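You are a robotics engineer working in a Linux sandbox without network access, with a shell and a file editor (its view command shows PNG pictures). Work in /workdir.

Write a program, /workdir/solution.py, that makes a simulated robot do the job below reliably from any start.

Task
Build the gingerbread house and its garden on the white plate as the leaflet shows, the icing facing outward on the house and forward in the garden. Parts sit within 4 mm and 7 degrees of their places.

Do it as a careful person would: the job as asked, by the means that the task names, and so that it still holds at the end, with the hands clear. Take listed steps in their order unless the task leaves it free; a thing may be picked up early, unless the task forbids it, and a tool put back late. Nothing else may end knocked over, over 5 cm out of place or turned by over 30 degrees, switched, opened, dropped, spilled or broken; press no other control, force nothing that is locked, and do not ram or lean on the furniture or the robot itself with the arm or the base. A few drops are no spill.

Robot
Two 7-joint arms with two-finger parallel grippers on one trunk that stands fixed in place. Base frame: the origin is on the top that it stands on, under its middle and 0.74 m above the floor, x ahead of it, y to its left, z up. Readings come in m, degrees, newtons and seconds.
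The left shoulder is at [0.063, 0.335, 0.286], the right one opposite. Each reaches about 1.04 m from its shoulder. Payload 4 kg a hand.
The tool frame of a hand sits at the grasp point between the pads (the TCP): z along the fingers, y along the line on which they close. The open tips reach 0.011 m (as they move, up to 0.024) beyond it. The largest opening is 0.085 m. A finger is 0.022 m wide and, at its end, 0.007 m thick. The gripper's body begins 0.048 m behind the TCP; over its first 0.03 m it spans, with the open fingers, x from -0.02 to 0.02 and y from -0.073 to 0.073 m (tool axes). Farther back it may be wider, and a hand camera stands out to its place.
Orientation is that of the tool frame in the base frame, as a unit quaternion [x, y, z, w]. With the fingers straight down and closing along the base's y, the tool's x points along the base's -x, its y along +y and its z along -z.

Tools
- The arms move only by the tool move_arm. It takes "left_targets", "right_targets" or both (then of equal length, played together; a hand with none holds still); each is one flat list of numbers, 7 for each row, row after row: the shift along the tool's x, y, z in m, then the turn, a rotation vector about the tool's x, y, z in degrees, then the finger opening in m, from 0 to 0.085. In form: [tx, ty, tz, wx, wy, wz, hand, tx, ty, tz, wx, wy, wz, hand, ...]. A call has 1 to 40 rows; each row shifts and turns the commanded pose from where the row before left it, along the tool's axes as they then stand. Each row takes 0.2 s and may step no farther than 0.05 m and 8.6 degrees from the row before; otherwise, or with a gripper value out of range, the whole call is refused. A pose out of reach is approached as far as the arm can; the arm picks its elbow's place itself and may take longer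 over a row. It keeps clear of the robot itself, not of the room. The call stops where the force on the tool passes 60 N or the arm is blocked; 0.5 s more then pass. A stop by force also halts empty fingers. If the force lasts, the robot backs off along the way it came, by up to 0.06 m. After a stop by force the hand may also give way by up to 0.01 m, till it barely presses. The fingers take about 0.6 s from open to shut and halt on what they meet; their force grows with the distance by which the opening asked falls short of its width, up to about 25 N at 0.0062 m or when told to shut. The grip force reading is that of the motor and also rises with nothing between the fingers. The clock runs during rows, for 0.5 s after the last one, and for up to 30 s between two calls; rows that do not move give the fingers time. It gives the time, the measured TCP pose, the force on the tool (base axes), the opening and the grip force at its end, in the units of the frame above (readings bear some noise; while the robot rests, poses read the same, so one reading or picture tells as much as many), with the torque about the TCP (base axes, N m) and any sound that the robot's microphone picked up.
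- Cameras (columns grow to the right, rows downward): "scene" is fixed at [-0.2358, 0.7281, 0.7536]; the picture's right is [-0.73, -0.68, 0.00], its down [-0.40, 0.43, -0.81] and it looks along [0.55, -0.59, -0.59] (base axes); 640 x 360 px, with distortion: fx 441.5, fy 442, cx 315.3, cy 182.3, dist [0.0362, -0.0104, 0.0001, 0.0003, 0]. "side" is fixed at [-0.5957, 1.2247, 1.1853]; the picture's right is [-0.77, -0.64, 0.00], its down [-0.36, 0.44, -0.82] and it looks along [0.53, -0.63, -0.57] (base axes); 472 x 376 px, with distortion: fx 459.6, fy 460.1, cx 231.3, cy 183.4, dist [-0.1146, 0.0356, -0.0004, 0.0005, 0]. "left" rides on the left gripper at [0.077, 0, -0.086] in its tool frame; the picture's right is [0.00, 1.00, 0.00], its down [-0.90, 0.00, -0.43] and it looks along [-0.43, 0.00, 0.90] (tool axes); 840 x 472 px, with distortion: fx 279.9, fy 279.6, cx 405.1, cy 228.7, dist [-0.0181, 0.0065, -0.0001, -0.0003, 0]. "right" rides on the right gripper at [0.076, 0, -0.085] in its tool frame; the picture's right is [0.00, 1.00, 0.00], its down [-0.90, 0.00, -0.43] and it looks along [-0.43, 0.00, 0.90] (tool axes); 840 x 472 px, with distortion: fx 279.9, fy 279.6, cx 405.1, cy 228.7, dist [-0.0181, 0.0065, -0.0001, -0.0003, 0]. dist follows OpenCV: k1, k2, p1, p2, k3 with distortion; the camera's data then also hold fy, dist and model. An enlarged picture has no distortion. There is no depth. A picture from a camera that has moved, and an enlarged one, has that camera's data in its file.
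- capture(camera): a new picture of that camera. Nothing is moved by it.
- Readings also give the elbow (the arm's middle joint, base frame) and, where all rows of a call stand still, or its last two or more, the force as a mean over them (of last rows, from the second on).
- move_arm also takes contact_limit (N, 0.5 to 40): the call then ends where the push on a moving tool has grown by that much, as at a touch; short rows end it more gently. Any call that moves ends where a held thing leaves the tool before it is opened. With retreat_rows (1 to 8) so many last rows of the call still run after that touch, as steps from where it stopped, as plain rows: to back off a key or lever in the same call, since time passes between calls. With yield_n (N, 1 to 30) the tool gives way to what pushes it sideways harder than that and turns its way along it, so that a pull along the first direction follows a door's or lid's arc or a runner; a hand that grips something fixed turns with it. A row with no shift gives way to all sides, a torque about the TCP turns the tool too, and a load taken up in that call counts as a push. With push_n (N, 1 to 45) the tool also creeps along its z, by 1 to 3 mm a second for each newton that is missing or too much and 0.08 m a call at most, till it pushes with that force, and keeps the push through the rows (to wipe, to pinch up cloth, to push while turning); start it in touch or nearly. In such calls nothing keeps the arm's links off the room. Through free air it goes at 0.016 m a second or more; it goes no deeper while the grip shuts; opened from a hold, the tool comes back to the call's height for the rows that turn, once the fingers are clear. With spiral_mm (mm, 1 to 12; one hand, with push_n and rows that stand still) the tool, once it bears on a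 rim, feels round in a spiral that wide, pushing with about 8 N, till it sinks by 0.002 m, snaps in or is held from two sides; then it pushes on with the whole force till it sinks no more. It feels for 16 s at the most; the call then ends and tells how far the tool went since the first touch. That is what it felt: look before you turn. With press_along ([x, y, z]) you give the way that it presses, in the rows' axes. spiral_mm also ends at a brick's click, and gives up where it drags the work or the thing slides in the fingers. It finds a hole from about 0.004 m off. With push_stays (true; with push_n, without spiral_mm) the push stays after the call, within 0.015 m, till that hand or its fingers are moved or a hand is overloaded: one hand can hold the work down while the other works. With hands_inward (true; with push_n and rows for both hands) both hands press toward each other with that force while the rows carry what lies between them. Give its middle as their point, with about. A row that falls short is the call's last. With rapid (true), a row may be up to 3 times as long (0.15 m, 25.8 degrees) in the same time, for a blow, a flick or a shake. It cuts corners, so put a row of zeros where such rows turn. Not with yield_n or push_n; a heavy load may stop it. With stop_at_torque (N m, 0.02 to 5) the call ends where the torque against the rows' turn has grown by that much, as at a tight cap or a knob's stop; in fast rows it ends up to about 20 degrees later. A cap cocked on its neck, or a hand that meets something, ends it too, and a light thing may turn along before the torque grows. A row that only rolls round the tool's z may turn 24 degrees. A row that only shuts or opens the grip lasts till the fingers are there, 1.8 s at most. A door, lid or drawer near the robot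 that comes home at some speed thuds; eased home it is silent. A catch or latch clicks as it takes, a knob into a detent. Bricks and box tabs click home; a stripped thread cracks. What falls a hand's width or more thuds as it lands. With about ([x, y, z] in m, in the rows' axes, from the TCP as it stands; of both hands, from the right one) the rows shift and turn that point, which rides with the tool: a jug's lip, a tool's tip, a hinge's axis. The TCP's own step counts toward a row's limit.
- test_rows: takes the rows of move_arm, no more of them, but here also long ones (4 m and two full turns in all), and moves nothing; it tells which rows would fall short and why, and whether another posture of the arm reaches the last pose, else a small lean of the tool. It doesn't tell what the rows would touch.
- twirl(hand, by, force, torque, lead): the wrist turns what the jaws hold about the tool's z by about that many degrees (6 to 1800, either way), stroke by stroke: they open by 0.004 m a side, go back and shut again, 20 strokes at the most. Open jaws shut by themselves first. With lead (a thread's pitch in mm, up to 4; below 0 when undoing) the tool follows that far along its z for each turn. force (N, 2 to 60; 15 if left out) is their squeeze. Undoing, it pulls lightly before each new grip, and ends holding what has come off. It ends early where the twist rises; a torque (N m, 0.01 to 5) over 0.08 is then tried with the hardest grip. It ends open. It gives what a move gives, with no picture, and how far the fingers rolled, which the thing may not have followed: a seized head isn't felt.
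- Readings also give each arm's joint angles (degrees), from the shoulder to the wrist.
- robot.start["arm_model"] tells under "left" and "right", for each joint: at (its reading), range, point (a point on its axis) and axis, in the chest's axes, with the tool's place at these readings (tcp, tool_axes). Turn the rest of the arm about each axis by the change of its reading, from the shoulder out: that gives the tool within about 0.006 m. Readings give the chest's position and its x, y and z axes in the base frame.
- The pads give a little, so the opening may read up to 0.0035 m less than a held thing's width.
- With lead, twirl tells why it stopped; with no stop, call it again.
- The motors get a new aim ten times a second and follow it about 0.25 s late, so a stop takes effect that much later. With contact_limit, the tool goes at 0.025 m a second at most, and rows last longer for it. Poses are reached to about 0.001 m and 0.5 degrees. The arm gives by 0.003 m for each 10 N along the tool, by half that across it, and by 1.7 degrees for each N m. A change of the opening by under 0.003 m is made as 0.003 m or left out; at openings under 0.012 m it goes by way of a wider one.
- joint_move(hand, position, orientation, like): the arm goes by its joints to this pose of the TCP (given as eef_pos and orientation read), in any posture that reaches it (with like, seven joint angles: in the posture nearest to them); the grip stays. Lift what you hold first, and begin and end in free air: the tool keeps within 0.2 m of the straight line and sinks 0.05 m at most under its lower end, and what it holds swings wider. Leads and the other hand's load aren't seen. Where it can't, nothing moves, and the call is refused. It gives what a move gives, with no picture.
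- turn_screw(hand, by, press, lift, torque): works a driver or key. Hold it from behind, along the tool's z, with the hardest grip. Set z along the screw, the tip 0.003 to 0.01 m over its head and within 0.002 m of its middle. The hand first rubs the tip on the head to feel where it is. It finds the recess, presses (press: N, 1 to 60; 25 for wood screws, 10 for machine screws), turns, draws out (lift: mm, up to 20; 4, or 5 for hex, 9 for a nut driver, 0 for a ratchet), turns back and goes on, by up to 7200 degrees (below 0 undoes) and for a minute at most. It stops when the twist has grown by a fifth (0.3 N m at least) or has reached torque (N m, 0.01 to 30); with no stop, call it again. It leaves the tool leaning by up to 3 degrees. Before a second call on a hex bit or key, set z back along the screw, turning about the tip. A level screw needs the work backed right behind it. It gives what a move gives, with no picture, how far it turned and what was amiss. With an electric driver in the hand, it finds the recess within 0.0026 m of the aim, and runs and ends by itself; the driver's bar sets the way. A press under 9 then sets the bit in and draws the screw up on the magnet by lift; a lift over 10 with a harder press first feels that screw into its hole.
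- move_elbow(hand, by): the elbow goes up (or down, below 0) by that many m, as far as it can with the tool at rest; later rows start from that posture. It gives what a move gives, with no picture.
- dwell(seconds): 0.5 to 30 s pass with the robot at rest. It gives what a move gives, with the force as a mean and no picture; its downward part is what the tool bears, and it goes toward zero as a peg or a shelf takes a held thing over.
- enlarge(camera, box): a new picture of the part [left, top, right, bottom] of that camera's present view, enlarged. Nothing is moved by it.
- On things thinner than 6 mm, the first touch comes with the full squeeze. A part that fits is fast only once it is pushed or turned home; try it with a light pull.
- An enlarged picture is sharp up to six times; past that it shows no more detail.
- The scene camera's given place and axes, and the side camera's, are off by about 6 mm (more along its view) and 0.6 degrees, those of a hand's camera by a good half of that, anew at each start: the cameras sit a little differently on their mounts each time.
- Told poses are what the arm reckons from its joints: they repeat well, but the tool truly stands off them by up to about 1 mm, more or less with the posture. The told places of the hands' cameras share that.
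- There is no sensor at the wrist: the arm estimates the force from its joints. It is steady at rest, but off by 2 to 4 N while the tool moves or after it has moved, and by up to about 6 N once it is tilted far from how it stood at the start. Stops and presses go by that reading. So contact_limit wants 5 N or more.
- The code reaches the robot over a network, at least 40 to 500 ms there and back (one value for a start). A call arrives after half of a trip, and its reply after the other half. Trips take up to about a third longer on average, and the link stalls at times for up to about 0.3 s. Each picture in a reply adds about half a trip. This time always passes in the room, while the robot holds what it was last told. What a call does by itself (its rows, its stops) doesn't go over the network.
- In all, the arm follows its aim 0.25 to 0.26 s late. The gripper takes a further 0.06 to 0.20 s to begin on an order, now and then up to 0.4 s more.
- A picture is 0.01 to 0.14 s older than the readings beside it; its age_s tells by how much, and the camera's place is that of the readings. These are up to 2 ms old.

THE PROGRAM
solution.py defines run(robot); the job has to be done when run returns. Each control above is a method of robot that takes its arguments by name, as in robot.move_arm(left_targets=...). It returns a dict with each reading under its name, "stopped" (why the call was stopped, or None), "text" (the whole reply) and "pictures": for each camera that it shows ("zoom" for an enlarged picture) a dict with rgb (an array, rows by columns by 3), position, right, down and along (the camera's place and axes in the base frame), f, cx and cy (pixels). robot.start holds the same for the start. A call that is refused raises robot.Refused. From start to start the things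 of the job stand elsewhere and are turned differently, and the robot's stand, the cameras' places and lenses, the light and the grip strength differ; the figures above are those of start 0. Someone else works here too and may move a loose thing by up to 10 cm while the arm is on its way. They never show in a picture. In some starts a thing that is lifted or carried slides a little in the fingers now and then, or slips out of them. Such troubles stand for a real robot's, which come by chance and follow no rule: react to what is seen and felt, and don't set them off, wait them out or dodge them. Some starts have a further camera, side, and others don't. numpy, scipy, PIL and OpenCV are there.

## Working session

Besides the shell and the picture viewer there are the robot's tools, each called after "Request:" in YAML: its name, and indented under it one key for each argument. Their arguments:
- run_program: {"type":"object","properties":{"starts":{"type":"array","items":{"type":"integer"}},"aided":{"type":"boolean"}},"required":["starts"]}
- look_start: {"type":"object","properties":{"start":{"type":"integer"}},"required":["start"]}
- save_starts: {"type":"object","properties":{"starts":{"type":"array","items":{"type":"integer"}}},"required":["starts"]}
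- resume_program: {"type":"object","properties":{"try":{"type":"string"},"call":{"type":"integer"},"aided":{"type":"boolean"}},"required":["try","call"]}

Start 0 reads:
time: 0.0
left_eef_pos: [0.5436, -0.0041, 0.3232]
left_orientation: [0.0, 1.0, 0.0, 0.0]
left_ft_force: [0.0, 0.0, 0.0]
left_torque: [0.0, 0.0, 0.0]
left_finger_gap: 0.0853
left_gripper_force: 0.1
left_joint angles: [31.6, 41.1, -8.0, 44.0, 5.3, 95.2, 142.9]
left_elbow: [0.298, 0.19, 0.6039]
right_eef_pos: [0.4949, -0.3932, 0.3155]
right_orientation: [-0.001, 1.0, 0.0, 0.001]
right_ft_force: [0.0, 0.0, 0.0]
right_torque: [0.0, 0.0, 0.0]
right_finger_gap: 0.0853
right_gripper_force: 0.0
right_joint angles: [35.4, 28.7, 70.7, 84.7, -27.1, 85.5, -144.8]
right_elbow: [0.2351, -0.218, 0.6519]
chest position: [-0.0001, -0.0001, 0.2856]
chest axes: [[1.0, -0.0002, 0.0], [0.0002, 1.0, 0.0], [0.0, 0.0, 1.0]]
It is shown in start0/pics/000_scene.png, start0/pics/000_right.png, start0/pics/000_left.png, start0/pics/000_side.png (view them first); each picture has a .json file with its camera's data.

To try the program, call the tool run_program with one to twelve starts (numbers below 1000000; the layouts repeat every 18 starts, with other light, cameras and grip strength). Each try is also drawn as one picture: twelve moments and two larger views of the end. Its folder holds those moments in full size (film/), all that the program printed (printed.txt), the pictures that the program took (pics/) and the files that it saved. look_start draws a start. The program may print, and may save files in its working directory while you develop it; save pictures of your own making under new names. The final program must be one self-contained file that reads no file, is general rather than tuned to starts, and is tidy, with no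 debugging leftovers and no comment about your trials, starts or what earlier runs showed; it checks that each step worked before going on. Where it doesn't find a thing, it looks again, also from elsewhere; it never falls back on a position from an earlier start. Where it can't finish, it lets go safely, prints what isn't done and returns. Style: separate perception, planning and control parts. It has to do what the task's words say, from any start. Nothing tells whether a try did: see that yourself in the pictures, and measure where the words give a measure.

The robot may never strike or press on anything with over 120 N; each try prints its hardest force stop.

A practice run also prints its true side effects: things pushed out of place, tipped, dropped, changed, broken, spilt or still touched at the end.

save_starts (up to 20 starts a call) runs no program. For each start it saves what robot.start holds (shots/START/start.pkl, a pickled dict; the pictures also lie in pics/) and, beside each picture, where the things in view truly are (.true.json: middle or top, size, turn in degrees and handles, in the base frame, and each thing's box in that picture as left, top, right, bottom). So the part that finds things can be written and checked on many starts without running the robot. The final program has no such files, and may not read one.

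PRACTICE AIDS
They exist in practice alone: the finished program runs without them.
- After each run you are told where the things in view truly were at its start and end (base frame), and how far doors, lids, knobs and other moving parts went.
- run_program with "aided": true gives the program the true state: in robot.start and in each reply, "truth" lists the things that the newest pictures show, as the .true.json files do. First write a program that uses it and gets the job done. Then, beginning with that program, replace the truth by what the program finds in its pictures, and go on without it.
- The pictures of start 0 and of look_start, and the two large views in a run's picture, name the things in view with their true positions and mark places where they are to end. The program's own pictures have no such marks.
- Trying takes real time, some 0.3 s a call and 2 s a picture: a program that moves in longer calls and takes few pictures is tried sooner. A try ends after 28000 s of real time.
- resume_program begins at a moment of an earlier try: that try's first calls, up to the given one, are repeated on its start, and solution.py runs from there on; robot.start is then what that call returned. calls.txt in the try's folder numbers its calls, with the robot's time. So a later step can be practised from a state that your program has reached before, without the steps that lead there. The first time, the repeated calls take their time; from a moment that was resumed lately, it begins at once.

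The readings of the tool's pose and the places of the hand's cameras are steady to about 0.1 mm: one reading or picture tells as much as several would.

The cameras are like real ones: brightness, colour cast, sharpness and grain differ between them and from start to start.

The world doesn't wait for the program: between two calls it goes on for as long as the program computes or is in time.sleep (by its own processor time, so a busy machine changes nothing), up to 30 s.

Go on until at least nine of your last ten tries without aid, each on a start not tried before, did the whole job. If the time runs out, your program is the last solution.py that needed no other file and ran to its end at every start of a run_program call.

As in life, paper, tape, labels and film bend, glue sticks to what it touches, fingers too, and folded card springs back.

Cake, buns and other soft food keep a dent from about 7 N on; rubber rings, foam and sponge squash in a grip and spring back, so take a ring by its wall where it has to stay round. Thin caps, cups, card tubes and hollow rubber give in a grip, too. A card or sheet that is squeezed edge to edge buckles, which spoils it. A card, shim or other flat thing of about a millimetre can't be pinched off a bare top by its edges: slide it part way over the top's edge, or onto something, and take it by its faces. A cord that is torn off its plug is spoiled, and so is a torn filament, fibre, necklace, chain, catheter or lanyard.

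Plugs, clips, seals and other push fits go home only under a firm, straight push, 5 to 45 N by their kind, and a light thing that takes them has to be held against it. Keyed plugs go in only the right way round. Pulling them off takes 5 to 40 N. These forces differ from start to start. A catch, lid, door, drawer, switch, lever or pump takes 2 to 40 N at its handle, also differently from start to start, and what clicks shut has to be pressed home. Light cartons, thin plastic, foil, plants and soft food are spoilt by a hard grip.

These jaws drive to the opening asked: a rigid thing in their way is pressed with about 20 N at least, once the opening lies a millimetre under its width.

```bash
cd /workdir; ls -laR . | head -50; cat start0/pics/*.json | head -150; nproc; free -g; python3 -c "import numpy, scipy, cv2, PIL; print(numpy.__version__, scipy.__version__, cv2.__version__, PIL.__version__)"; python3 --version
```

```text
.:
total 16
drwxr-xr-x  4 agent agent 4096 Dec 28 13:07 .
drwxr-xr-x 22 root  root  4096 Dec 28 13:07 ..
drwxr-xr-x  2 agent agent 4096 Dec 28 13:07 pics
drwxr-xr-x  3 agent agent 4096 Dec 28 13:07 start0

./pics:
total 8
drwxr-xr-x 2 agent agent 4096 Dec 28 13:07 .
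drwxr-xr-x 4 agent agent 4096 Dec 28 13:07 ..

./start0:
total 12
drwxr-xr-x 3 agent agent 4096 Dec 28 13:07 .
drwxr-xr-x 4 agent agent 4096 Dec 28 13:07 ..
drwxr-xr-x 2 agent agent 4096 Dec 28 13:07 pics

./start0/pics:
total 1812
drwxr-xr-x 2 agent agent   4096 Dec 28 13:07 .
drwxr-xr-x 3 agent agent   4096 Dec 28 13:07 ..
-rw-r--r-- 1 agent agent    273 Jan  1  1970 000_left.json
-rw-r--r-- 1 agent agent 619121 Jan  1  1970 000_left.png
-rw-r--r-- 1 agent agent    273 Jan  1  1970 000_right.json
-rw-r--r-- 1 agent agent 455167 Jan  1  1970 000_right.png
-rw-r--r-- 1 agent agent    277 Jan  1  1970 000_scene.json
-rw-r--r-- 1 agent agent 423708 Jan  1  1970 000_scene.png
-rw-r--r-- 1 agent agent    278 Jan  1  1970 000_side.json
-rw-r--r-- 1 agent agent 320372 Jan  1  1970 000_side.png
{"position": [0.4665, -0.0039, 0.4098], "right": [-0.0002, 1.0, 0.0003], "down": [0.9025, 0.0, 0.4307], "along": [0.4307, 0.0003, -0.9025], "f": 279.9, "cx": 405.1, "cy": 228.7, "fy": 279.6, "dist": [-0.0181, 0.0065, -0.0001, -0.0003, 0], "model": "radial", "age_s": 0.025}{"position": [0.4178, -0.3937, 0.4], "right": [-0.0017, 1.0, 0.0001], "down": [0.9019, 0.0015, 0.4321], "along": [0.4321, 0.0009, -0.9019], "f": 279.9, "cx": 405.1, "cy": 228.7, "fy": 279.6, "dist": [-0.0181, 0.0065, -0.0001, -0.0003, 0], "model": "radial", "age_s": 0.036}{"position": [-0.2358, 0.7281, 0.7536], "right": [-0.7301, -0.6833, 0.0], "down": [-0.4013, 0.4287, -0.8094], "along": [0.5531, -0.591, -0.5872], "f": 441.5, "cx": 315.3, "cy": 182.3, "fy": 442.0, "dist": [0.0362, -0.0104, 0.0001, 0.0003, 0], "model": "radial", "age_s": 0.049}{"position": [-0.5957, 1.2247, 1.1853], "right": [-0.7696, -0.6385, 0.0], "down": [-0.3632, 0.4377, -0.8225], "along": [0.5252, -0.633, -0.5688], "f": 459.6, "cx": 231.3, "cy": 183.4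, "fy": 460.1, "dist": [-0.1146, 0.0356, -0.0004, 0.0005, 0], "model": "radial", "age_s": 0.028}2
               total        used        free      shared  buff/cache   available
Mem:               3           0           3           0           0           3
Swap:              0           0           0
2.3.5 1.16.1 4.12.0 12.3.0
Python 3.13.15
```

View /workdir/start0/pics/000_scene.png

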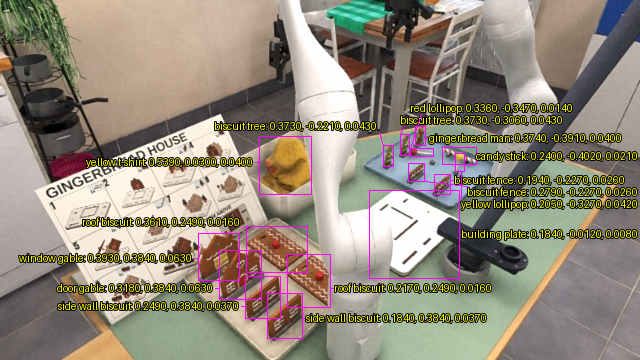

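View /workdir/start0/pics/000_right.png

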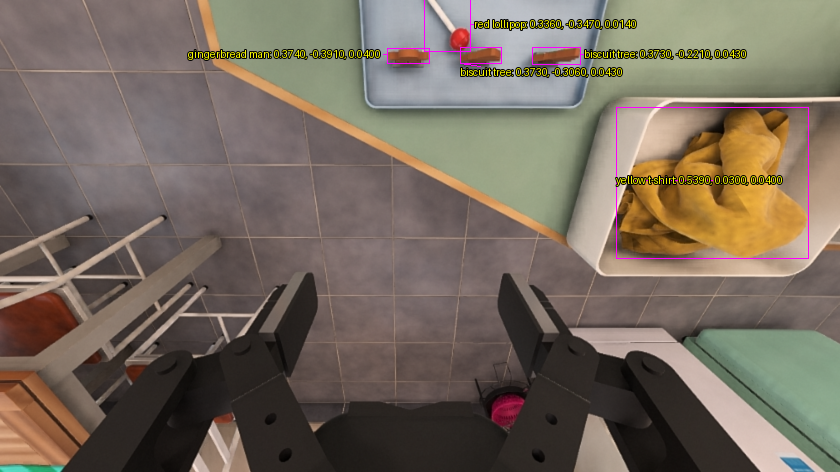

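View /workdir/start0/pics/000_left.png

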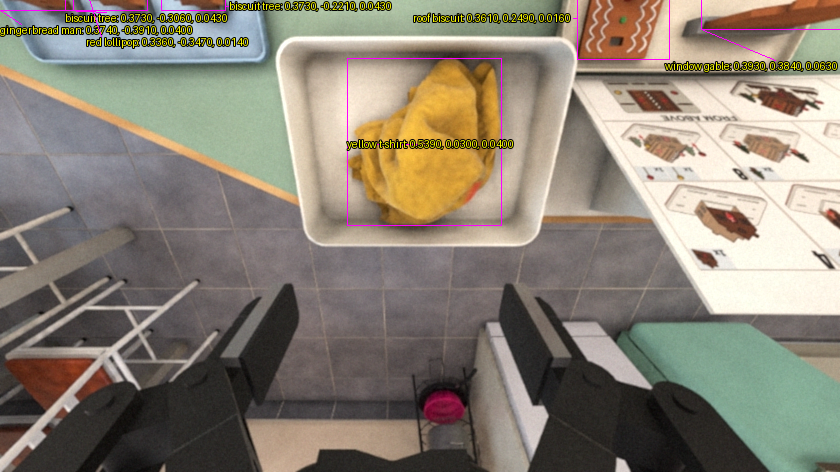

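View /workdir/start0/pics/000_side.png

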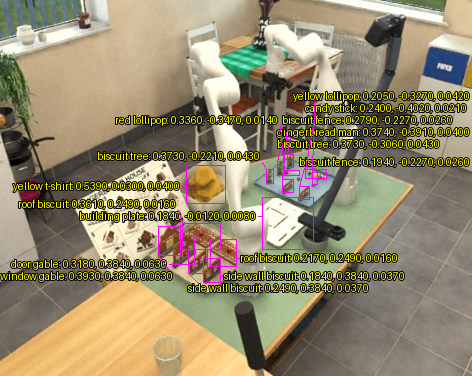

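Request:
save_starts:
  starts: [0,1,2,3,4,5,6,7,8,9,10,11,12,13,14,15,16,17]

```text
shots/0: start.pkl, pics/000_scene.true.json, pics/000_right.true.json, pics/000_left.true.json, pics/000_side.true.json
shots/1: start.pkl, pics/000_scene.true.json, pics/000_right.true.json, pics/000_left.true.json, pics/000_side.true.json
shots/2: start.pkl, pics/000_scene.true.json, pics/000_right.true.json, pics/000_left.true.json, pics/000_side.true.json
shots/3: start.pkl, pics/000_scene.true.json, pics/000_right.true.json, pics/000_left.true.json, pics/000_side.true.json
shots/4: start.pkl, pics/000_scene.true.json, pics/000_right.true.json, pics/000_left.true.json, pics/000_side.true.json
shots/5: start.pkl, pics/000_scene.true.json, pics/000_right.true.json, pics/000_left.true.json, pics/000_side.true.json
shots/6: start.pkl, pics/000_scene.true.json, pics/000_right.true.json, pics/000_left.true.json, pics/000_side.true.json
shots/7: start.pkl, pics/000_scene.true.json, pics/000_right.true.json, pics/000_left.true.json, pics/000_side.true.json
shots/8: start.pkl, pics/000_scene.true.json, pics/000_right.true.json, pics/000_left.true.json, pics/000_side.true.json
shots/9: start.pkl, pics/000_scene.true.json, pics/000_right.true.json, pics/000_left.true.json, pics/000_side.true.json
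shots/10: start.pkl, pics/000_scene.true.json, pics/000_right.true.json, pics/000_left.true.json, pics/000_side.true.json
shots/11: start.pkl, pics/000_scene.true.json, pics/000_right.true.json, pics/000_left.true.json, pics/000_side.true.json
shots/12: start.pkl, pics/000_scene.true.json, pics/000_right.true.json, pics/000_left.true.json, pics/000_side.true.json
shots/13: start.pkl, pics/000_scene.true.json, pics/000_right.true.json, pics/000_left.true.json, pics/000_side.true.json
shots/14: start.pkl, pics/000_scene.true.json, pics/000_right.true.json, pics/000_left.true.json, pics/000_side.true.json
shots/15: start.pkl, pics/000_scene.true.json, pics/000_right.true.json, pics/000_left.true.json, pics/000_side.true.json
shots/16: start.pkl, pics/000_scene.true.json, pics/000_right.true.json, pics/000_left.true.json, pics/000_side.true.json
shots/17: start.pkl, pics/000_scene.true.json, pics/000_right.true.json, pics/000_left.true.json, pics/000_side.true.json
```

```bash
cd /workdir; ls -R shots/0; cat shots/0/pics/000_scene.true.json; echo; python3 -c "
import pickle
s=pickle.load(open('shots/0/start.pkl','rb'))
for k,v in s.items():
    if k=='pictures':
        for c,p in v.items(): print(c,{a:(b.shape if a=='rgb' else b) for a,b in p.items()})
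    else: print(k,v)
"
```

```text
shots/0:
pics
start.pkl

shots/0/pics:
000_left.json
000_left.png
000_left.true.json
000_right.json
000_right.png
000_right.true.json
000_scene.json
000_scene.png
000_scene.true.json
000_side.json
000_side.png
000_side.true.json
{"time_s": 0.0, "things": [{"name": "building plate", "centre": [0.184, -0.012, 0.008], "size": [0.25, 0.2, 0.016], "yaw": -90.0, "tilt": 0, "foot_top_z": [0.0, 0.016], "box": [369, 190, 459, 278]}, {"name": "door gable", "centre": [0.318, 0.384, 0.063], "size": [0.1, 0.01, 0.116], "yaw": -90.0, "tilt": 0, "foot_top_z": [0.005, 0.121], "box": [219, 250, 261, 299]}, {"name": "window gable", "centre": [0.393, 0.384, 0.063], "size": [0.1, 0.01, 0.116], "yaw": -90.0, "tilt": 0, "foot_top_z": [0.005, 0.121], "box": [198, 233, 239, 280]}, {"name": "side wall biscuit", "centre": [0.249, 0.384, 0.037], "size": [0.084, 0.007, 0.064], "yaw": -90.0, "tilt": 0, "foot_top_z": [0.005, 0.069], "box": [245, 276, 280, 318]}, {"name": "side wall biscuit", "centre": [0.184, 0.384, 0.037], "size": [0.084, 0.007, 0.064], "yaw": -90.0, "tilt": 0, "foot_top_z": [0.005, 0.069], "box": [267, 293, 302, 338]}, {"name": "biscuit tree", "centre": [0.373, -0.221, 0.043], "size": [0.048, 0.01, 0.076], "yaw": -90.0, "tilt": 0, "foot_top_z": [0.005, 0.081], "box": [383, 145, 393, 166]}, {"name": "biscuit tree", "centre": [0.373, -0.306, 0.043], "size": [0.048, 0.01, 0.076], "yaw": -90.0, "tilt": 0, "foot_top_z": [0.005, 0.081], "box": [400, 134, 409, 155]}, {"name": "gingerbread man", "centre": [0.374, -0.391, 0.04], "size": [0.046, 0.01, 0.07], "yaw": -90.0, "tilt": 0, "foot_top_z": [0.005, 0.076], "box": [415, 126, 425, 145]}, {"name": "biscuit fence", "centre": [0.194, -0.227, 0.026], "size": [0.072, 0.007, 0.041], "yaw": -90.0, "tilt": 0,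 "foot_top_z": [0.005, 0.046], "box": [434, 174, 450, 194]}, {"name": "biscuit fence", "centre": [0.279, -0.227, 0.026], "size": [0.072, 0.007, 0.041], "yaw": -90.0, "tilt": 0, "foot_top_z": [0.005, 0.046], "box": [408, 163, 424, 181]}, {"name": "roof biscuit", "centre": [0.361, 0.249, 0.016], "size": [0.082, 0.128, 0.022], "yaw": -90.0, "tilt": 0, "foot_top_z": [0.005, 0.028], "box": [246, 226, 307, 272]}, {"name": "roof biscuit", "centre": [0.217, 0.249, 0.016], "size": [0.082, 0.128, 0.022], "yaw": -90.0, "tilt": 0, "foot_top_z": [0.005, 0.028], "box": [287, 254, 330, 307]}, {"name": "candy stick", "centre": [0.24, -0.402, 0.021], "size": [0.011, 0.011, 0.11], "yaw": -90.0, "tilt": 90, "foot_top_z": [0.016, 0.027], "box": [442, 147, 476, 164]}, {"name": "red lollipop", "centre": [0.336, -0.347, 0.014], "size": [0.024, 0.024, 0.073], "yaw": 131.0, "tilt": 81, "foot_top_z": [-0.004, 0.031], "box": [410, 148, 433, 156]}, {"name": "yellow lollipop", "centre": [0.205, -0.327, 0.042], "size": [0.024, 0.024, 0.073], "yaw": -90.0, "tilt": 0, "foot_top_z": [0.005, 0.079], "box": [455, 153, 464, 171]}, {"name": "yellow t-shirt", "centre": [0.539, 0.03, 0.04], "corners": [[0.639, -0.034, 0.013], [0.577, 0.115, 0.015], [0.43, 0.098, 0.009], [0.511, -0.07, 0.011]], "top_z": 0.133, "own_corners": [[0.458, 0.035, 0.007], [0.534, 0.053, 0.006], [0.555, -0.068, 0.006], [0.478, 0.103, 0.008]], "lies_open": 0.17, "neck": [0.631, -0.023, 0.007], "box": [259, 136, 311, 194]}]}
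stopped None
text time: 0.0
left_eef_pos: [0.5436, -0.0041, 0.3232]
left_orientation: [0.0, 1.0, 0.0, 0.0]
left_ft_force: [0.0, 0.0, 0.0]
left_torque: [0.0, 0.0, 0.0]
left_finger_gap: 0.0853
left_gripper_force: 0.1
left_joint angles: [31.6, 41.1, -8.0, 44.0, 5.3, 95.2, 142.9]
left_elbow: [0.298, 0.19, 0.6039]
right_eef_pos: [0.4949, -0.3932, 0.3155]
right_orientation: [-0.001, 1.0, 0.0, 0.001]
right_ft_force: [0.0, 0.0, 0.0]
right_torque: [0.0, 0.0, 0.0]
right_finger_gap: 0.0853
right_gripper_force: 0.0
right_joint angles: [35.4, 28.7, 70.7, 84.7, -27.1, 85.5, -144.8]
right_elbow: [0.2351, -0.218, 0.6519]
chest position: [-0.0001, -0.0001, 0.2856]
chest axes: [[1.0, -0.0002, 0.0], [0.0002, 1.0, 0.0], [0.0, 0.0, 1.0]]
time 0.0
left_eef_pos [0.5436, -0.0041, 0.3232]
left_orientation [0.0, 1.0, 0.0, 0.0]
left_ft_force [0.0, 0.0, 0.0]
left_torque [0.0, 0.0, 0.0]
left_finger_gap 0.0853
left_gripper_force 0.1
left_joint angles [31.6, 41.1, -8.0, 44.0, 5.3, 95.2, 142.9]
left_elbow [0.298, 0.19, 0.6039]
right_eef_pos [0.4949, -0.3932, 0.3155]
right_orientation [-0.001, 1.0, 0.0, 0.001]
right_ft_force [0.0, 0.0, 0.0]
right_torque [0.0, 0.0, 0.0]
right_finger_gap 0.0853
right_gripper_force 0.0
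right_joint angles [35.4, 28.7, 70.7, 84.7, -27.1, 85.5, -144.8]
right_elbow [0.2351, -0.218, 0.6519]
chest position [-0.0001, -0.0001, 0.2856]
chest axes [[1.0, -0.0002, 0.0], [0.0002, 1.0, 0.0], [0.0, 0.0, 1.0]]
scene {'position': array([-0.2358,  0.7281,  0.7536]), 'right': array([-0.7301, -0.6833,  0.    ]), 'down': array([-0.4013,  0.4287, -0.8094]), 'along': array([ 0.5531, -0.591 , -0.5872]), 'f': 441.5, 'cx': 315.3, 'cy': 182.3, 'fy': 442.0, 'dist': array([ 0.0362, -0.0104,  0.0001,  0.0003,  0.    ]), 'model': 'radial', 'age_s': 0.049, 'rgb': (360, 640, 3)}
right {'position': array([ 0.4178, -0.3937,  0.4   ]), 'right': array([-1.7e-03,  1.0e+00,  1.0e-04]), 'down': array([0.9019, 0.0015, 0.4321]), 'along': array([ 4.321e-01,  9.000e-04, -9.019e-01]), 'f': 279.9, 'cx': 405.1, 'cy': 228.7, 'fy': 279.6, 'dist': array([-0.0181,  0.0065, -0.0001, -0.0003,  0.    ]), 'model': 'radial', 'age_s': 0.036, 'rgb': (472, 840, 3)}
left {'position': array([ 0.4665, -0.0039,  0.4098]), 'right': array([-2.e-04,  1.e+00,  3.e-04]), 'down': array([0.9025, 0.    , 0.4307]), 'along': array([ 4.307e-01,  3.000e-04, -9.025e-01]), 'f': 279.9, 'cx': 405.1, 'cy': 228.7, 'fy': 279.6, 'dist': array([-0.0181,  0.0065, -0.0001, -0.0003,  0.    ]), 'model': 'radial', 'age_s': 0.025, 'rgb': (472, 840, 3)}
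side {'position': array([-0.5957,  1.2247,  1.1853]), 'right': array([-0.7696, -0.6385,  0.    ]), 'down': array([-0.3632,  0.4377, -0.8225]), 'along': array([ 0.5252, -0.633 , -0.5688]), 'f': 459.6, 'cx': 231.3, 'cy': 183.4, 'fy': 460.1, 'dist': array([-0.1146,  0.0356, -0.0004,  0.0005,  0.    ]), 'model': 'radial', 'age_s': 0.028, 'rgb': (376, 472, 3)}
arm_model {'left': {'at': [31.59, 41.09, -7.96, 43.96, 5.25, 95.16, 142.88], 'range': [[-175.0, 175.0], [-126.0, 126.0], [-175.0, 175.0], [2.0, 145.0], [-175.0, 175.0], [-117.0, 117.0], [-175.0, 175.0]], 'point': [[0.06, 0.33, -0.1283], [0.0628, 0.3346, 0.0], [0.1839, 0.2676, 0.1586], [0.2978, 0.1901, 0.3177], [0.4595, 0.0598, 0.3372], [0.5435, -0.004, 0.3468], [0.5435, -0.0042, 0.1794]], 'axis': [[0.0, 0.0, -1.0], [0.5238, 0.8519, 0.0], [0.5598, -0.3442, 0.7537], [0.6076, 0.789, -0.091], [0.794, -0.6011, 0.0907], [0.6036, 0.7973, 0.0001], [0.0006, -0.0003, -1.0]], 'slides': [False, False, False, False, False, False, False], 'tcp': [0.5436, -0.0042, 0.0373], 'tool_axes': [[-1.0, 0.0001, -0.0006], [0.0001, 1.0, -0.0003], [0.0006, -0.0003, -1.0]]}, 'right': {'at': [35.37, 28.68, 70.68, 84.7, -27.06, 85.46, -144.83], 'range': [[-175.0, 175.0], [-126.0, 126.0], [-175.0, 175.0], [2.0, 145.0], [-175.0, 175.0], [-117.0, 117.0], [-175.0, 175.0]], 'point': [[0.06, -0.33, -0.1283], [0.0631, -0.3344, 0.0], [0.1491, -0.2811, 0.1846], [0.2345, -0.2179, 0.3663], [0.4077, -0.3326, 0.3473], [0.4942, -0.3931, 0.3392], [0.4947, -0.3931, 0.1717]], 'axis': [[0.0, 0.0, 1.0], [-0.5789, 0.8154, 0.0], [-0.3913, -0.2779, -0.8773], [0.4834, 0.7491, -0.4529], [-0.8159, 0.5731, 0.077], [0.5749, 0.8183, 0.0007], [-0.0021, 0.0006, 1.0]], 'slides': [False, False, False, False, False, False, False], 'tcp': [0.495, -0.3932, 0.0297], 'tool_axes': [[-1.0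, -0.0013, -0.0021], [-0.0013, 1.0, -0.0006], [0.0021, -0.0006, -1.0]]}}
```

```bash
cd /workdir; mkdir -p v; python3 -c "
import pickle, numpy as np, cv2
ims=[]
for i in range(18):
    s=pickle.load(open(f'shots/{i}/start.pkl','rb'))
    im=s['pictures']['scene']['rgb'].copy()
    print(i,im.shape,list(s['pictures']), s['left_eef_pos'], s['right_eef_pos'], s['chest position'], s['pictures']['scene']['position'], s['pictures']['left']['f'],s['pictures']['left']['rgb'].shape)
    im=cv2.resize(im,(640,360))
    cv2.putText(im,str(i),(5,25),0,1,(255,0,0),2)
    ims.append(im)
for k in range(2):
    g=np.vstack([np.hstack(ims[k*9+r*3:k*9+r*3+3]) for r in range(3)])
    cv2.imwrite(f'v/grid{k}.png',g[...,::-1])
"
```

```text
0 (360, 640, 3) ['scene', 'right', 'left', 'side'] [0.5436, -0.0041, 0.3232] [0.4949, -0.3932, 0.3155] [-0.0001, -0.0001, 0.2856] [-0.2358  0.7281  0.7536] 279.9 (472, 840, 3)
1 (360, 640, 3) ['scene', 'right', 'left', 'side'] [0.5434, 0.0143, 0.2878] [0.4869, -0.5735, 0.241] [-0.0002, -0.0, 0.2859] [-0.0528  0.4795  1.0196] 279.9 (472, 840, 3)
2 (360, 640, 3) ['scene', 'right', 'left', 'side'] [0.3759, 0.0164, 0.2723] [0.3997, -0.4266, 0.3146] [0.0003, -0.0, 0.2858] [-0.1759  0.6618  0.8836] 279.9 (472, 840, 3)
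3 (360, 640, 3) ['scene', 'right', 'left', 'side'] [0.3761, 0.0095, 0.2679] [0.3624, -0.2827, 0.3501] [-0.0, 0.0002, 0.2859] [-0.7597  1.0547  1.2332] 279.9 (472, 840, 3)
4 (360, 640, 3) ['scene', 'right', 'left', 'side'] [0.4517, 0.0843, 0.2542] [0.4717, -0.4677, 0.2731] [0.0, 0.0001, 0.2858] [-0.1668  0.5428  0.9593] 279.9 (472, 840, 3)
5 (360, 640, 3) ['scene', 'right', 'left', 'side'] [0.5795, 0.0186, 0.2442] [0.4666, -0.3849, 0.2744] [0.0, -0.0001, 0.286] [-0.6147  1.1851  1.1348] 279.9 (472, 840, 3)
6 (360, 640, 3) ['scene', 'right', 'left', 'side'] [0.541, -0.0503, 0.3467] [0.4693, -0.4412, 0.2525] [-0.0, 0.0, 0.2856] [-0.2535  0.5829  1.2628] 279.9 (472, 840, 3)
7 (360, 640, 3) ['scene', 'right', 'left', 'side'] [0.5428, 0.0263, 0.2989] [0.4508, -0.5623, 0.2458] [0.0, 0.0001, 0.2858] [-0.3534 -0.8996  1.0402] 279.9 (472, 840, 3)
8 (360, 640, 3) ['scene', 'right', 'left', 'side'] [0.3744, 0.0346, 0.2693] [0.4441, -0.4737, 0.31] [-0.0, 0.0, 0.2858] [-0.5328  1.0187  1.4692] 279.9 (472, 840, 3)
9 (360, 640, 3) ['scene', 'right', 'left', 'side'] [0.3751, 0.0238, 0.2661] [0.5481, -0.4422, 0.2706] [0.0001, 0.0, 0.2859] [-0.2377  0.6921  0.7771] 279.9 (472, 840, 3)
10 (360, 640, 3) ['scene', 'right', 'left', 'side'] [0.3752, -0.029, 0.2582] [0.3828, -0.3855, 0.3279] [0.0001, 0.0, 0.2856] [-0.37   -0.8986  0.9902] 279.9 (472, 840, 3)
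11 (360, 640, 3) ['scene', 'right', 'left', 'side'] [0.3759, -0.0157, 0.2503] [0.3783, -0.4496, 0.3416] [0.0001, -0.0, 0.2857] [-0.3584  0.7063  0.6615] 279.9 (472, 840, 3)
12 (360, 640, 3) ['scene', 'right', 'left', 'side'] [0.5435, 0.0004, 0.2968] [0.4413, -0.4967, 0.2653] [-0.0001, 0.0, 0.2856] [-0.5673 -0.9645  1.3594] 279.9 (472, 840, 3)
13 (360, 640, 3) ['scene', 'right', 'left', 'side'] [0.5947, -0.022, 0.2438] [0.4422, -0.623, 0.246] [0.0001, 0.0001, 0.2858] [0.0509 0.5527 0.998 ] 279.9 (472, 840, 3)
14 (360, 640, 3) ['scene', 'right', 'left', 'side'] [0.3764, 0.0031, 0.25] [0.4622, -0.5978, 0.2394] [0.0, 0.0002, 0.2858] [-0.7944 -1.1932  1.1321] 279.9 (472, 840, 3)
15 (360, 640, 3) ['scene', 'right', 'left', 'side'] [0.5431, -0.0183, 0.3362] [0.4765, -0.503, 0.295] [0.0002, 0.0001, 0.2858] [-0.2852 -0.5641  1.2652] 279.9 (472, 840, 3)
16 (360, 640, 3) ['scene', 'right', 'left', 'side'] [0.5424, 0.0403, 0.3433] [0.4301, -0.3337, 0.311] [0.0, 0.0001, 0.2856] [-0.5608  0.8676  0.8829] 279.9 (472, 840, 3)
17 (360, 640, 3) ['scene', 'right', 'left', 'side'] [0.5424, 0.0371, 0.3356] [0.43, -0.3327, 0.3093] [0.0001, -0.0, 0.2859] [-0.3761 -0.8277  0.9339] 279.9 (472, 840, 3)
```

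View /workdir/v/grid0.png

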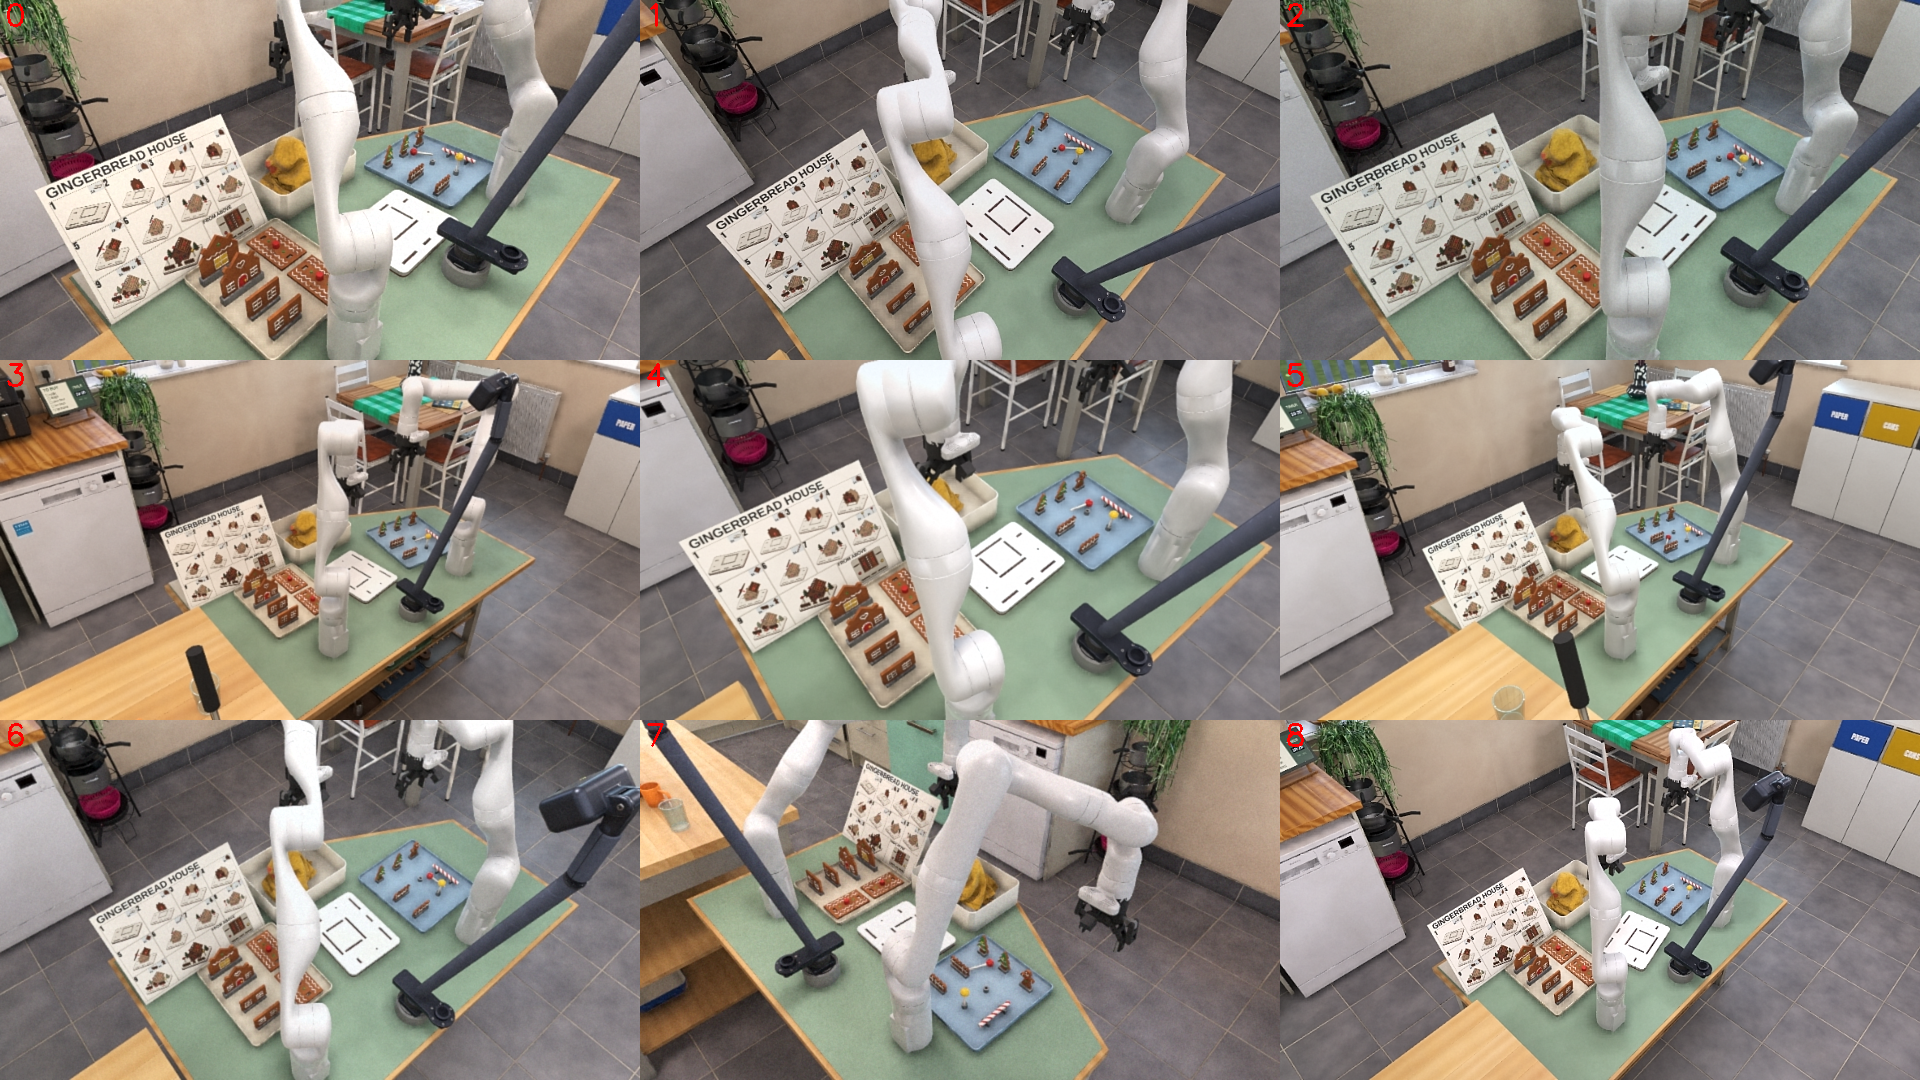

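View /workdir/v/grid1.png

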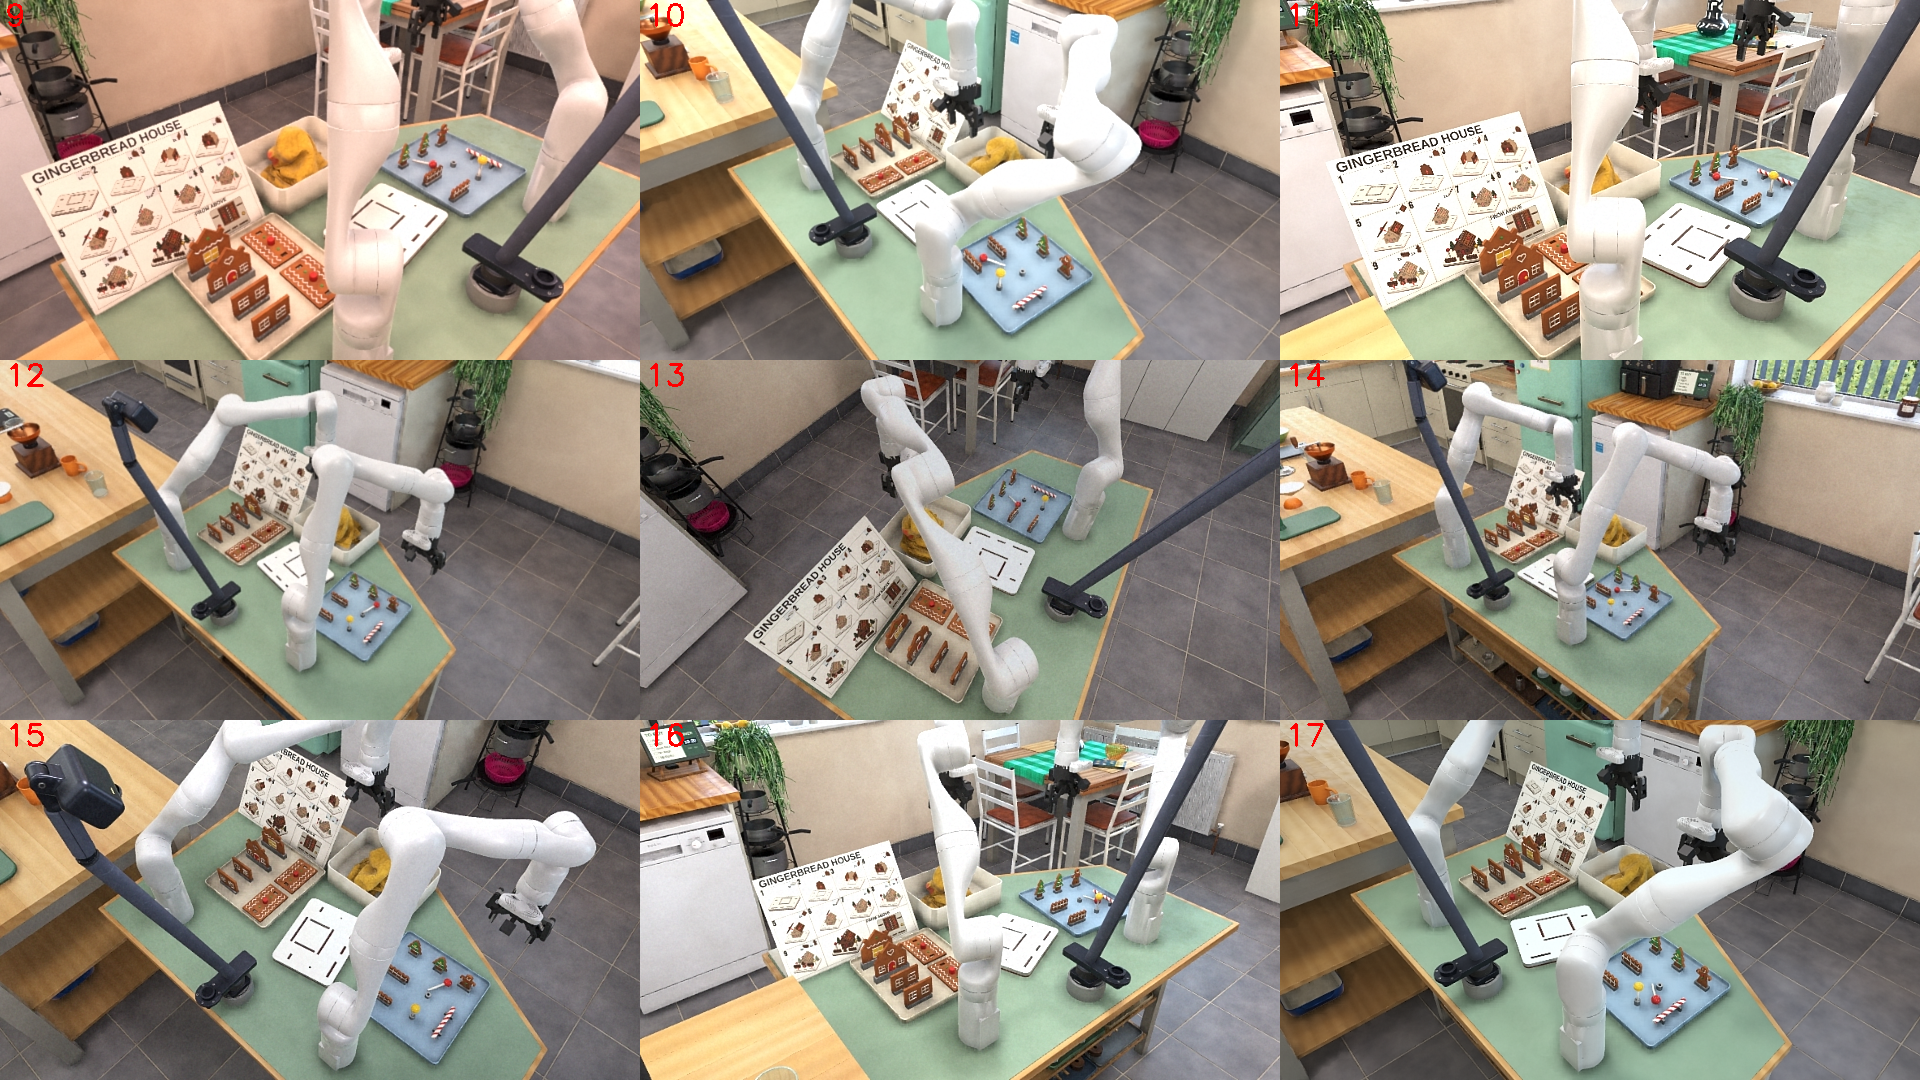

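```bash
cd /workdir; python3 -c "
import json,glob
for i in range(18):
    th={}
    for f in sorted(glob.glob(f'shots/{i}/pics/*.true.json')):
        for t in json.load(open(f))['things']:
            th[(t['name'],tuple(t.get('centre',[])))]=t
    print('--',i)
    for k,t in sorted(th.items()):
        print('  ',t['name'][:18].ljust(18),t.get('centre'),t.get('size'),t.get('yaw'),t.get('tilt'))
" > v/all_truth.txt; head -75 v/all_truth.txt
```

```text
-- 0
   biscuit fence      [0.194, -0.227, 0.026] [0.072, 0.007, 0.041] -90.0 0
   biscuit fence      [0.279, -0.227, 0.026] [0.072, 0.007, 0.041] -90.0 0
   biscuit tree       [0.373, -0.306, 0.043] [0.048, 0.01, 0.076] -90.0 0
   biscuit tree       [0.373, -0.221, 0.043] [0.048, 0.01, 0.076] -90.0 0
   building plate     [0.184, -0.012, 0.008] [0.25, 0.2, 0.016] -90.0 0
   candy stick        [0.24, -0.402, 0.021] [0.011, 0.011, 0.11] -90.0 90
   door gable         [0.318, 0.384, 0.063] [0.1, 0.01, 0.116] -90.0 0
   gingerbread man    [0.374, -0.391, 0.04] [0.046, 0.01, 0.07] -90.0 0
   red lollipop       [0.336, -0.347, 0.014] [0.024, 0.024, 0.073] 131.0 81
   roof biscuit       [0.217, 0.249, 0.016] [0.082, 0.128, 0.022] -90.0 0
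   roof biscuit       [0.361, 0.249, 0.016] [0.082, 0.128, 0.022] -90.0 0
   side wall biscuit  [0.184, 0.384, 0.037] [0.084, 0.007, 0.064] -90.0 0
   side wall biscuit  [0.249, 0.384, 0.037] [0.084, 0.007, 0.064] -90.0 0
   window gable       [0.393, 0.384, 0.063] [0.1, 0.01, 0.116] -90.0 0
   yellow lollipop    [0.205, -0.327, 0.042] [0.024, 0.024, 0.073] -90.0 0
   yellow t-shirt     [0.539, 0.03, 0.04] None None None
-- 1
   biscuit fence      [0.245, -0.277, 0.026] [0.072, 0.007, 0.041] -85.0 0
   biscuit fence      [0.33, -0.27, 0.026] [0.072, 0.007, 0.041] -85.0 0
   biscuit tree       [0.423, -0.257, 0.043] [0.048, 0.01, 0.076] -85.0 0
   biscuit tree       [0.43, -0.342, 0.043] [0.048, 0.01, 0.076] -85.0 0
   building plate     [0.283, -0.033, 0.008] [0.25, 0.2, 0.016] -180.0 0
   candy stick        [0.305, -0.448, 0.021] [0.011, 0.011, 0.11] -85.0 90
   door gable         [0.368, 0.334, 0.063] [0.1, 0.01, 0.116] -90.0 0
   gingerbread man    [0.437, -0.427, 0.04] [0.046, 0.01, 0.07] -85.0 0
   red lollipop       [0.314, -0.408, 0.014] [0.024, 0.024, 0.073] 141.0 81
   roof biscuit       [0.267, 0.199, 0.016] [0.082, 0.128, 0.022] -90.0 0
   roof biscuit       [0.411, 0.199, 0.016] [0.082, 0.128, 0.022] -90.0 0
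   side wall biscuit  [0.234, 0.334, 0.037] [0.084, 0.007, 0.064] -90.0 0
   side wall biscuit  [0.299, 0.334, 0.037] [0.084, 0.007, 0.064] -90.0 0
   window gable       [0.443, 0.334, 0.063] [0.1, 0.01, 0.116] -90.0 0
   yellow lollipop    [0.263, -0.376, 0.042] [0.024, 0.024, 0.073] -85.0 0
   yellow t-shirt     [0.589, -0.02, 0.04] None None None
-- 2
   biscuit fence      [0.23, -0.223, 0.026] [0.072, 0.007, 0.041] -98.0 0
   biscuit fence      [0.314, -0.236, 0.026] [0.072, 0.007, 0.041] -98.0 0
   biscuit tree       [0.395, -0.329, 0.043] [0.048, 0.01, 0.076] -98.0 0
   biscuit tree       [0.407, -0.244, 0.043] [0.048, 0.01, 0.076] -98.0 0
   building plate     [0.262, -0.007, 0.008] [0.25, 0.2, 0.016] -86.0 0
   candy stick        [0.249, -0.403, 0.021] [0.011, 0.011, 0.11] -98.0 90
   door gable         [0.368, 0.384, 0.063] [0.1, 0.01, 0.116] -90.0 0
   gingerbread man    [0.382, -0.413, 0.04] [0.046, 0.01, 0.07] -98.0 0
   red lollipop       [0.258, -0.36, 0.014] [0.024, 0.024, 0.073] 82.0 81
   roof biscuit       [0.267, 0.249, 0.016] [0.082, 0.128, 0.022] -90.0 0
   roof biscuit       [0.411, 0.249, 0.016] [0.082, 0.128, 0.022] -90.0 0
   side wall biscuit  [0.234, 0.384, 0.037] [0.084, 0.007, 0.064] -90.0 0
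   side wall biscuit  [0.299, 0.384, 0.037] [0.084, 0.007, 0.064] -90.0 0
   window gable       [0.443, 0.384, 0.063] [0.1, 0.01, 0.116] -90.0 0
   yellow lollipop    [0.225, -0.324, 0.042] [0.024, 0.024, 0.073] -98.0 0
   yellow t-shirt     [0.589, 0.03, 0.04] None None None
-- 3
   biscuit fence      [0.227, -0.233, 0.026] [0.072, 0.007, 0.041] -98.0 0
   biscuit fence      [0.312, -0.244, 0.026] [0.072, 0.007, 0.041] -98.0 0
   biscuit tree       [0.393, -0.336, 0.043] [0.048, 0.01, 0.076] -98.0 0
   biscuit tree       [0.405, -0.252, 0.043] [0.048, 0.01, 0.076] -98.0 0
   building plate     [0.268, 0.021, 0.008] [0.25, 0.2, 0.016] 7.0 0
   candy stick        [0.248, -0.412, 0.021] [0.011, 0.011, 0.11] -98.0 90
   door gable         [0.368, 0.384, 0.063] [0.1, 0.01, 0.116] -90.0 0
   gingerbread man    [0.382, -0.421, 0.04] [0.046, 0.01, 0.07] -98.0 0
   red lollipop       [0.277, -0.369, 0.014] [0.024, 0.024, 0.073] -17.0 81
   roof biscuit       [0.267, 0.249, 0.016] [0.082, 0.128, 0.022] -90.0 0
   roof biscuit       [0.411, 0.249, 0.016] [0.082, 0.128, 0.022] -90.0 0
   side wall biscuit  [0.234, 0.384, 0.037] [0.084, 0.007, 0.064] -90.0 0
   side wall biscuit  [0.299, 0.384, 0.037] [0.084, 0.007, 0.064] -90.0 0
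   window gable       [0.443, 0.384, 0.063] [0.1, 0.01, 0.116] -90.0 0
   yellow lollipop    [0.224, -0.333, 0.042] [0.024, 0.024, 0.073] -98.0 0
   yellow t-shirt     [0.589, 0.03, 0.04] None None None
-- 4
   biscuit fence      [0.215, -0.234, 0.026] [0.072, 0.007, 0.041] -91.0 0
   biscuit fence      [0.3, -0.235, 0.026] [0.072, 0.007, 0.041] -91.0 0
   biscuit tree       [0.393, -0.316, 0.043] [0.048, 0.01, 0.076] -91.0 0
   biscuit tree       [0.394, -0.231, 0.043] [0.048, 0.01, 0.076] -91.0 0
   building plate     [0.309, -0.017, 0.008] [0.25, 0.2, 0.016] -87.0 0
   candy stick        [0.259, -0.409, 0.021] [0.011, 0.011, 0.11] -91.0 90
```

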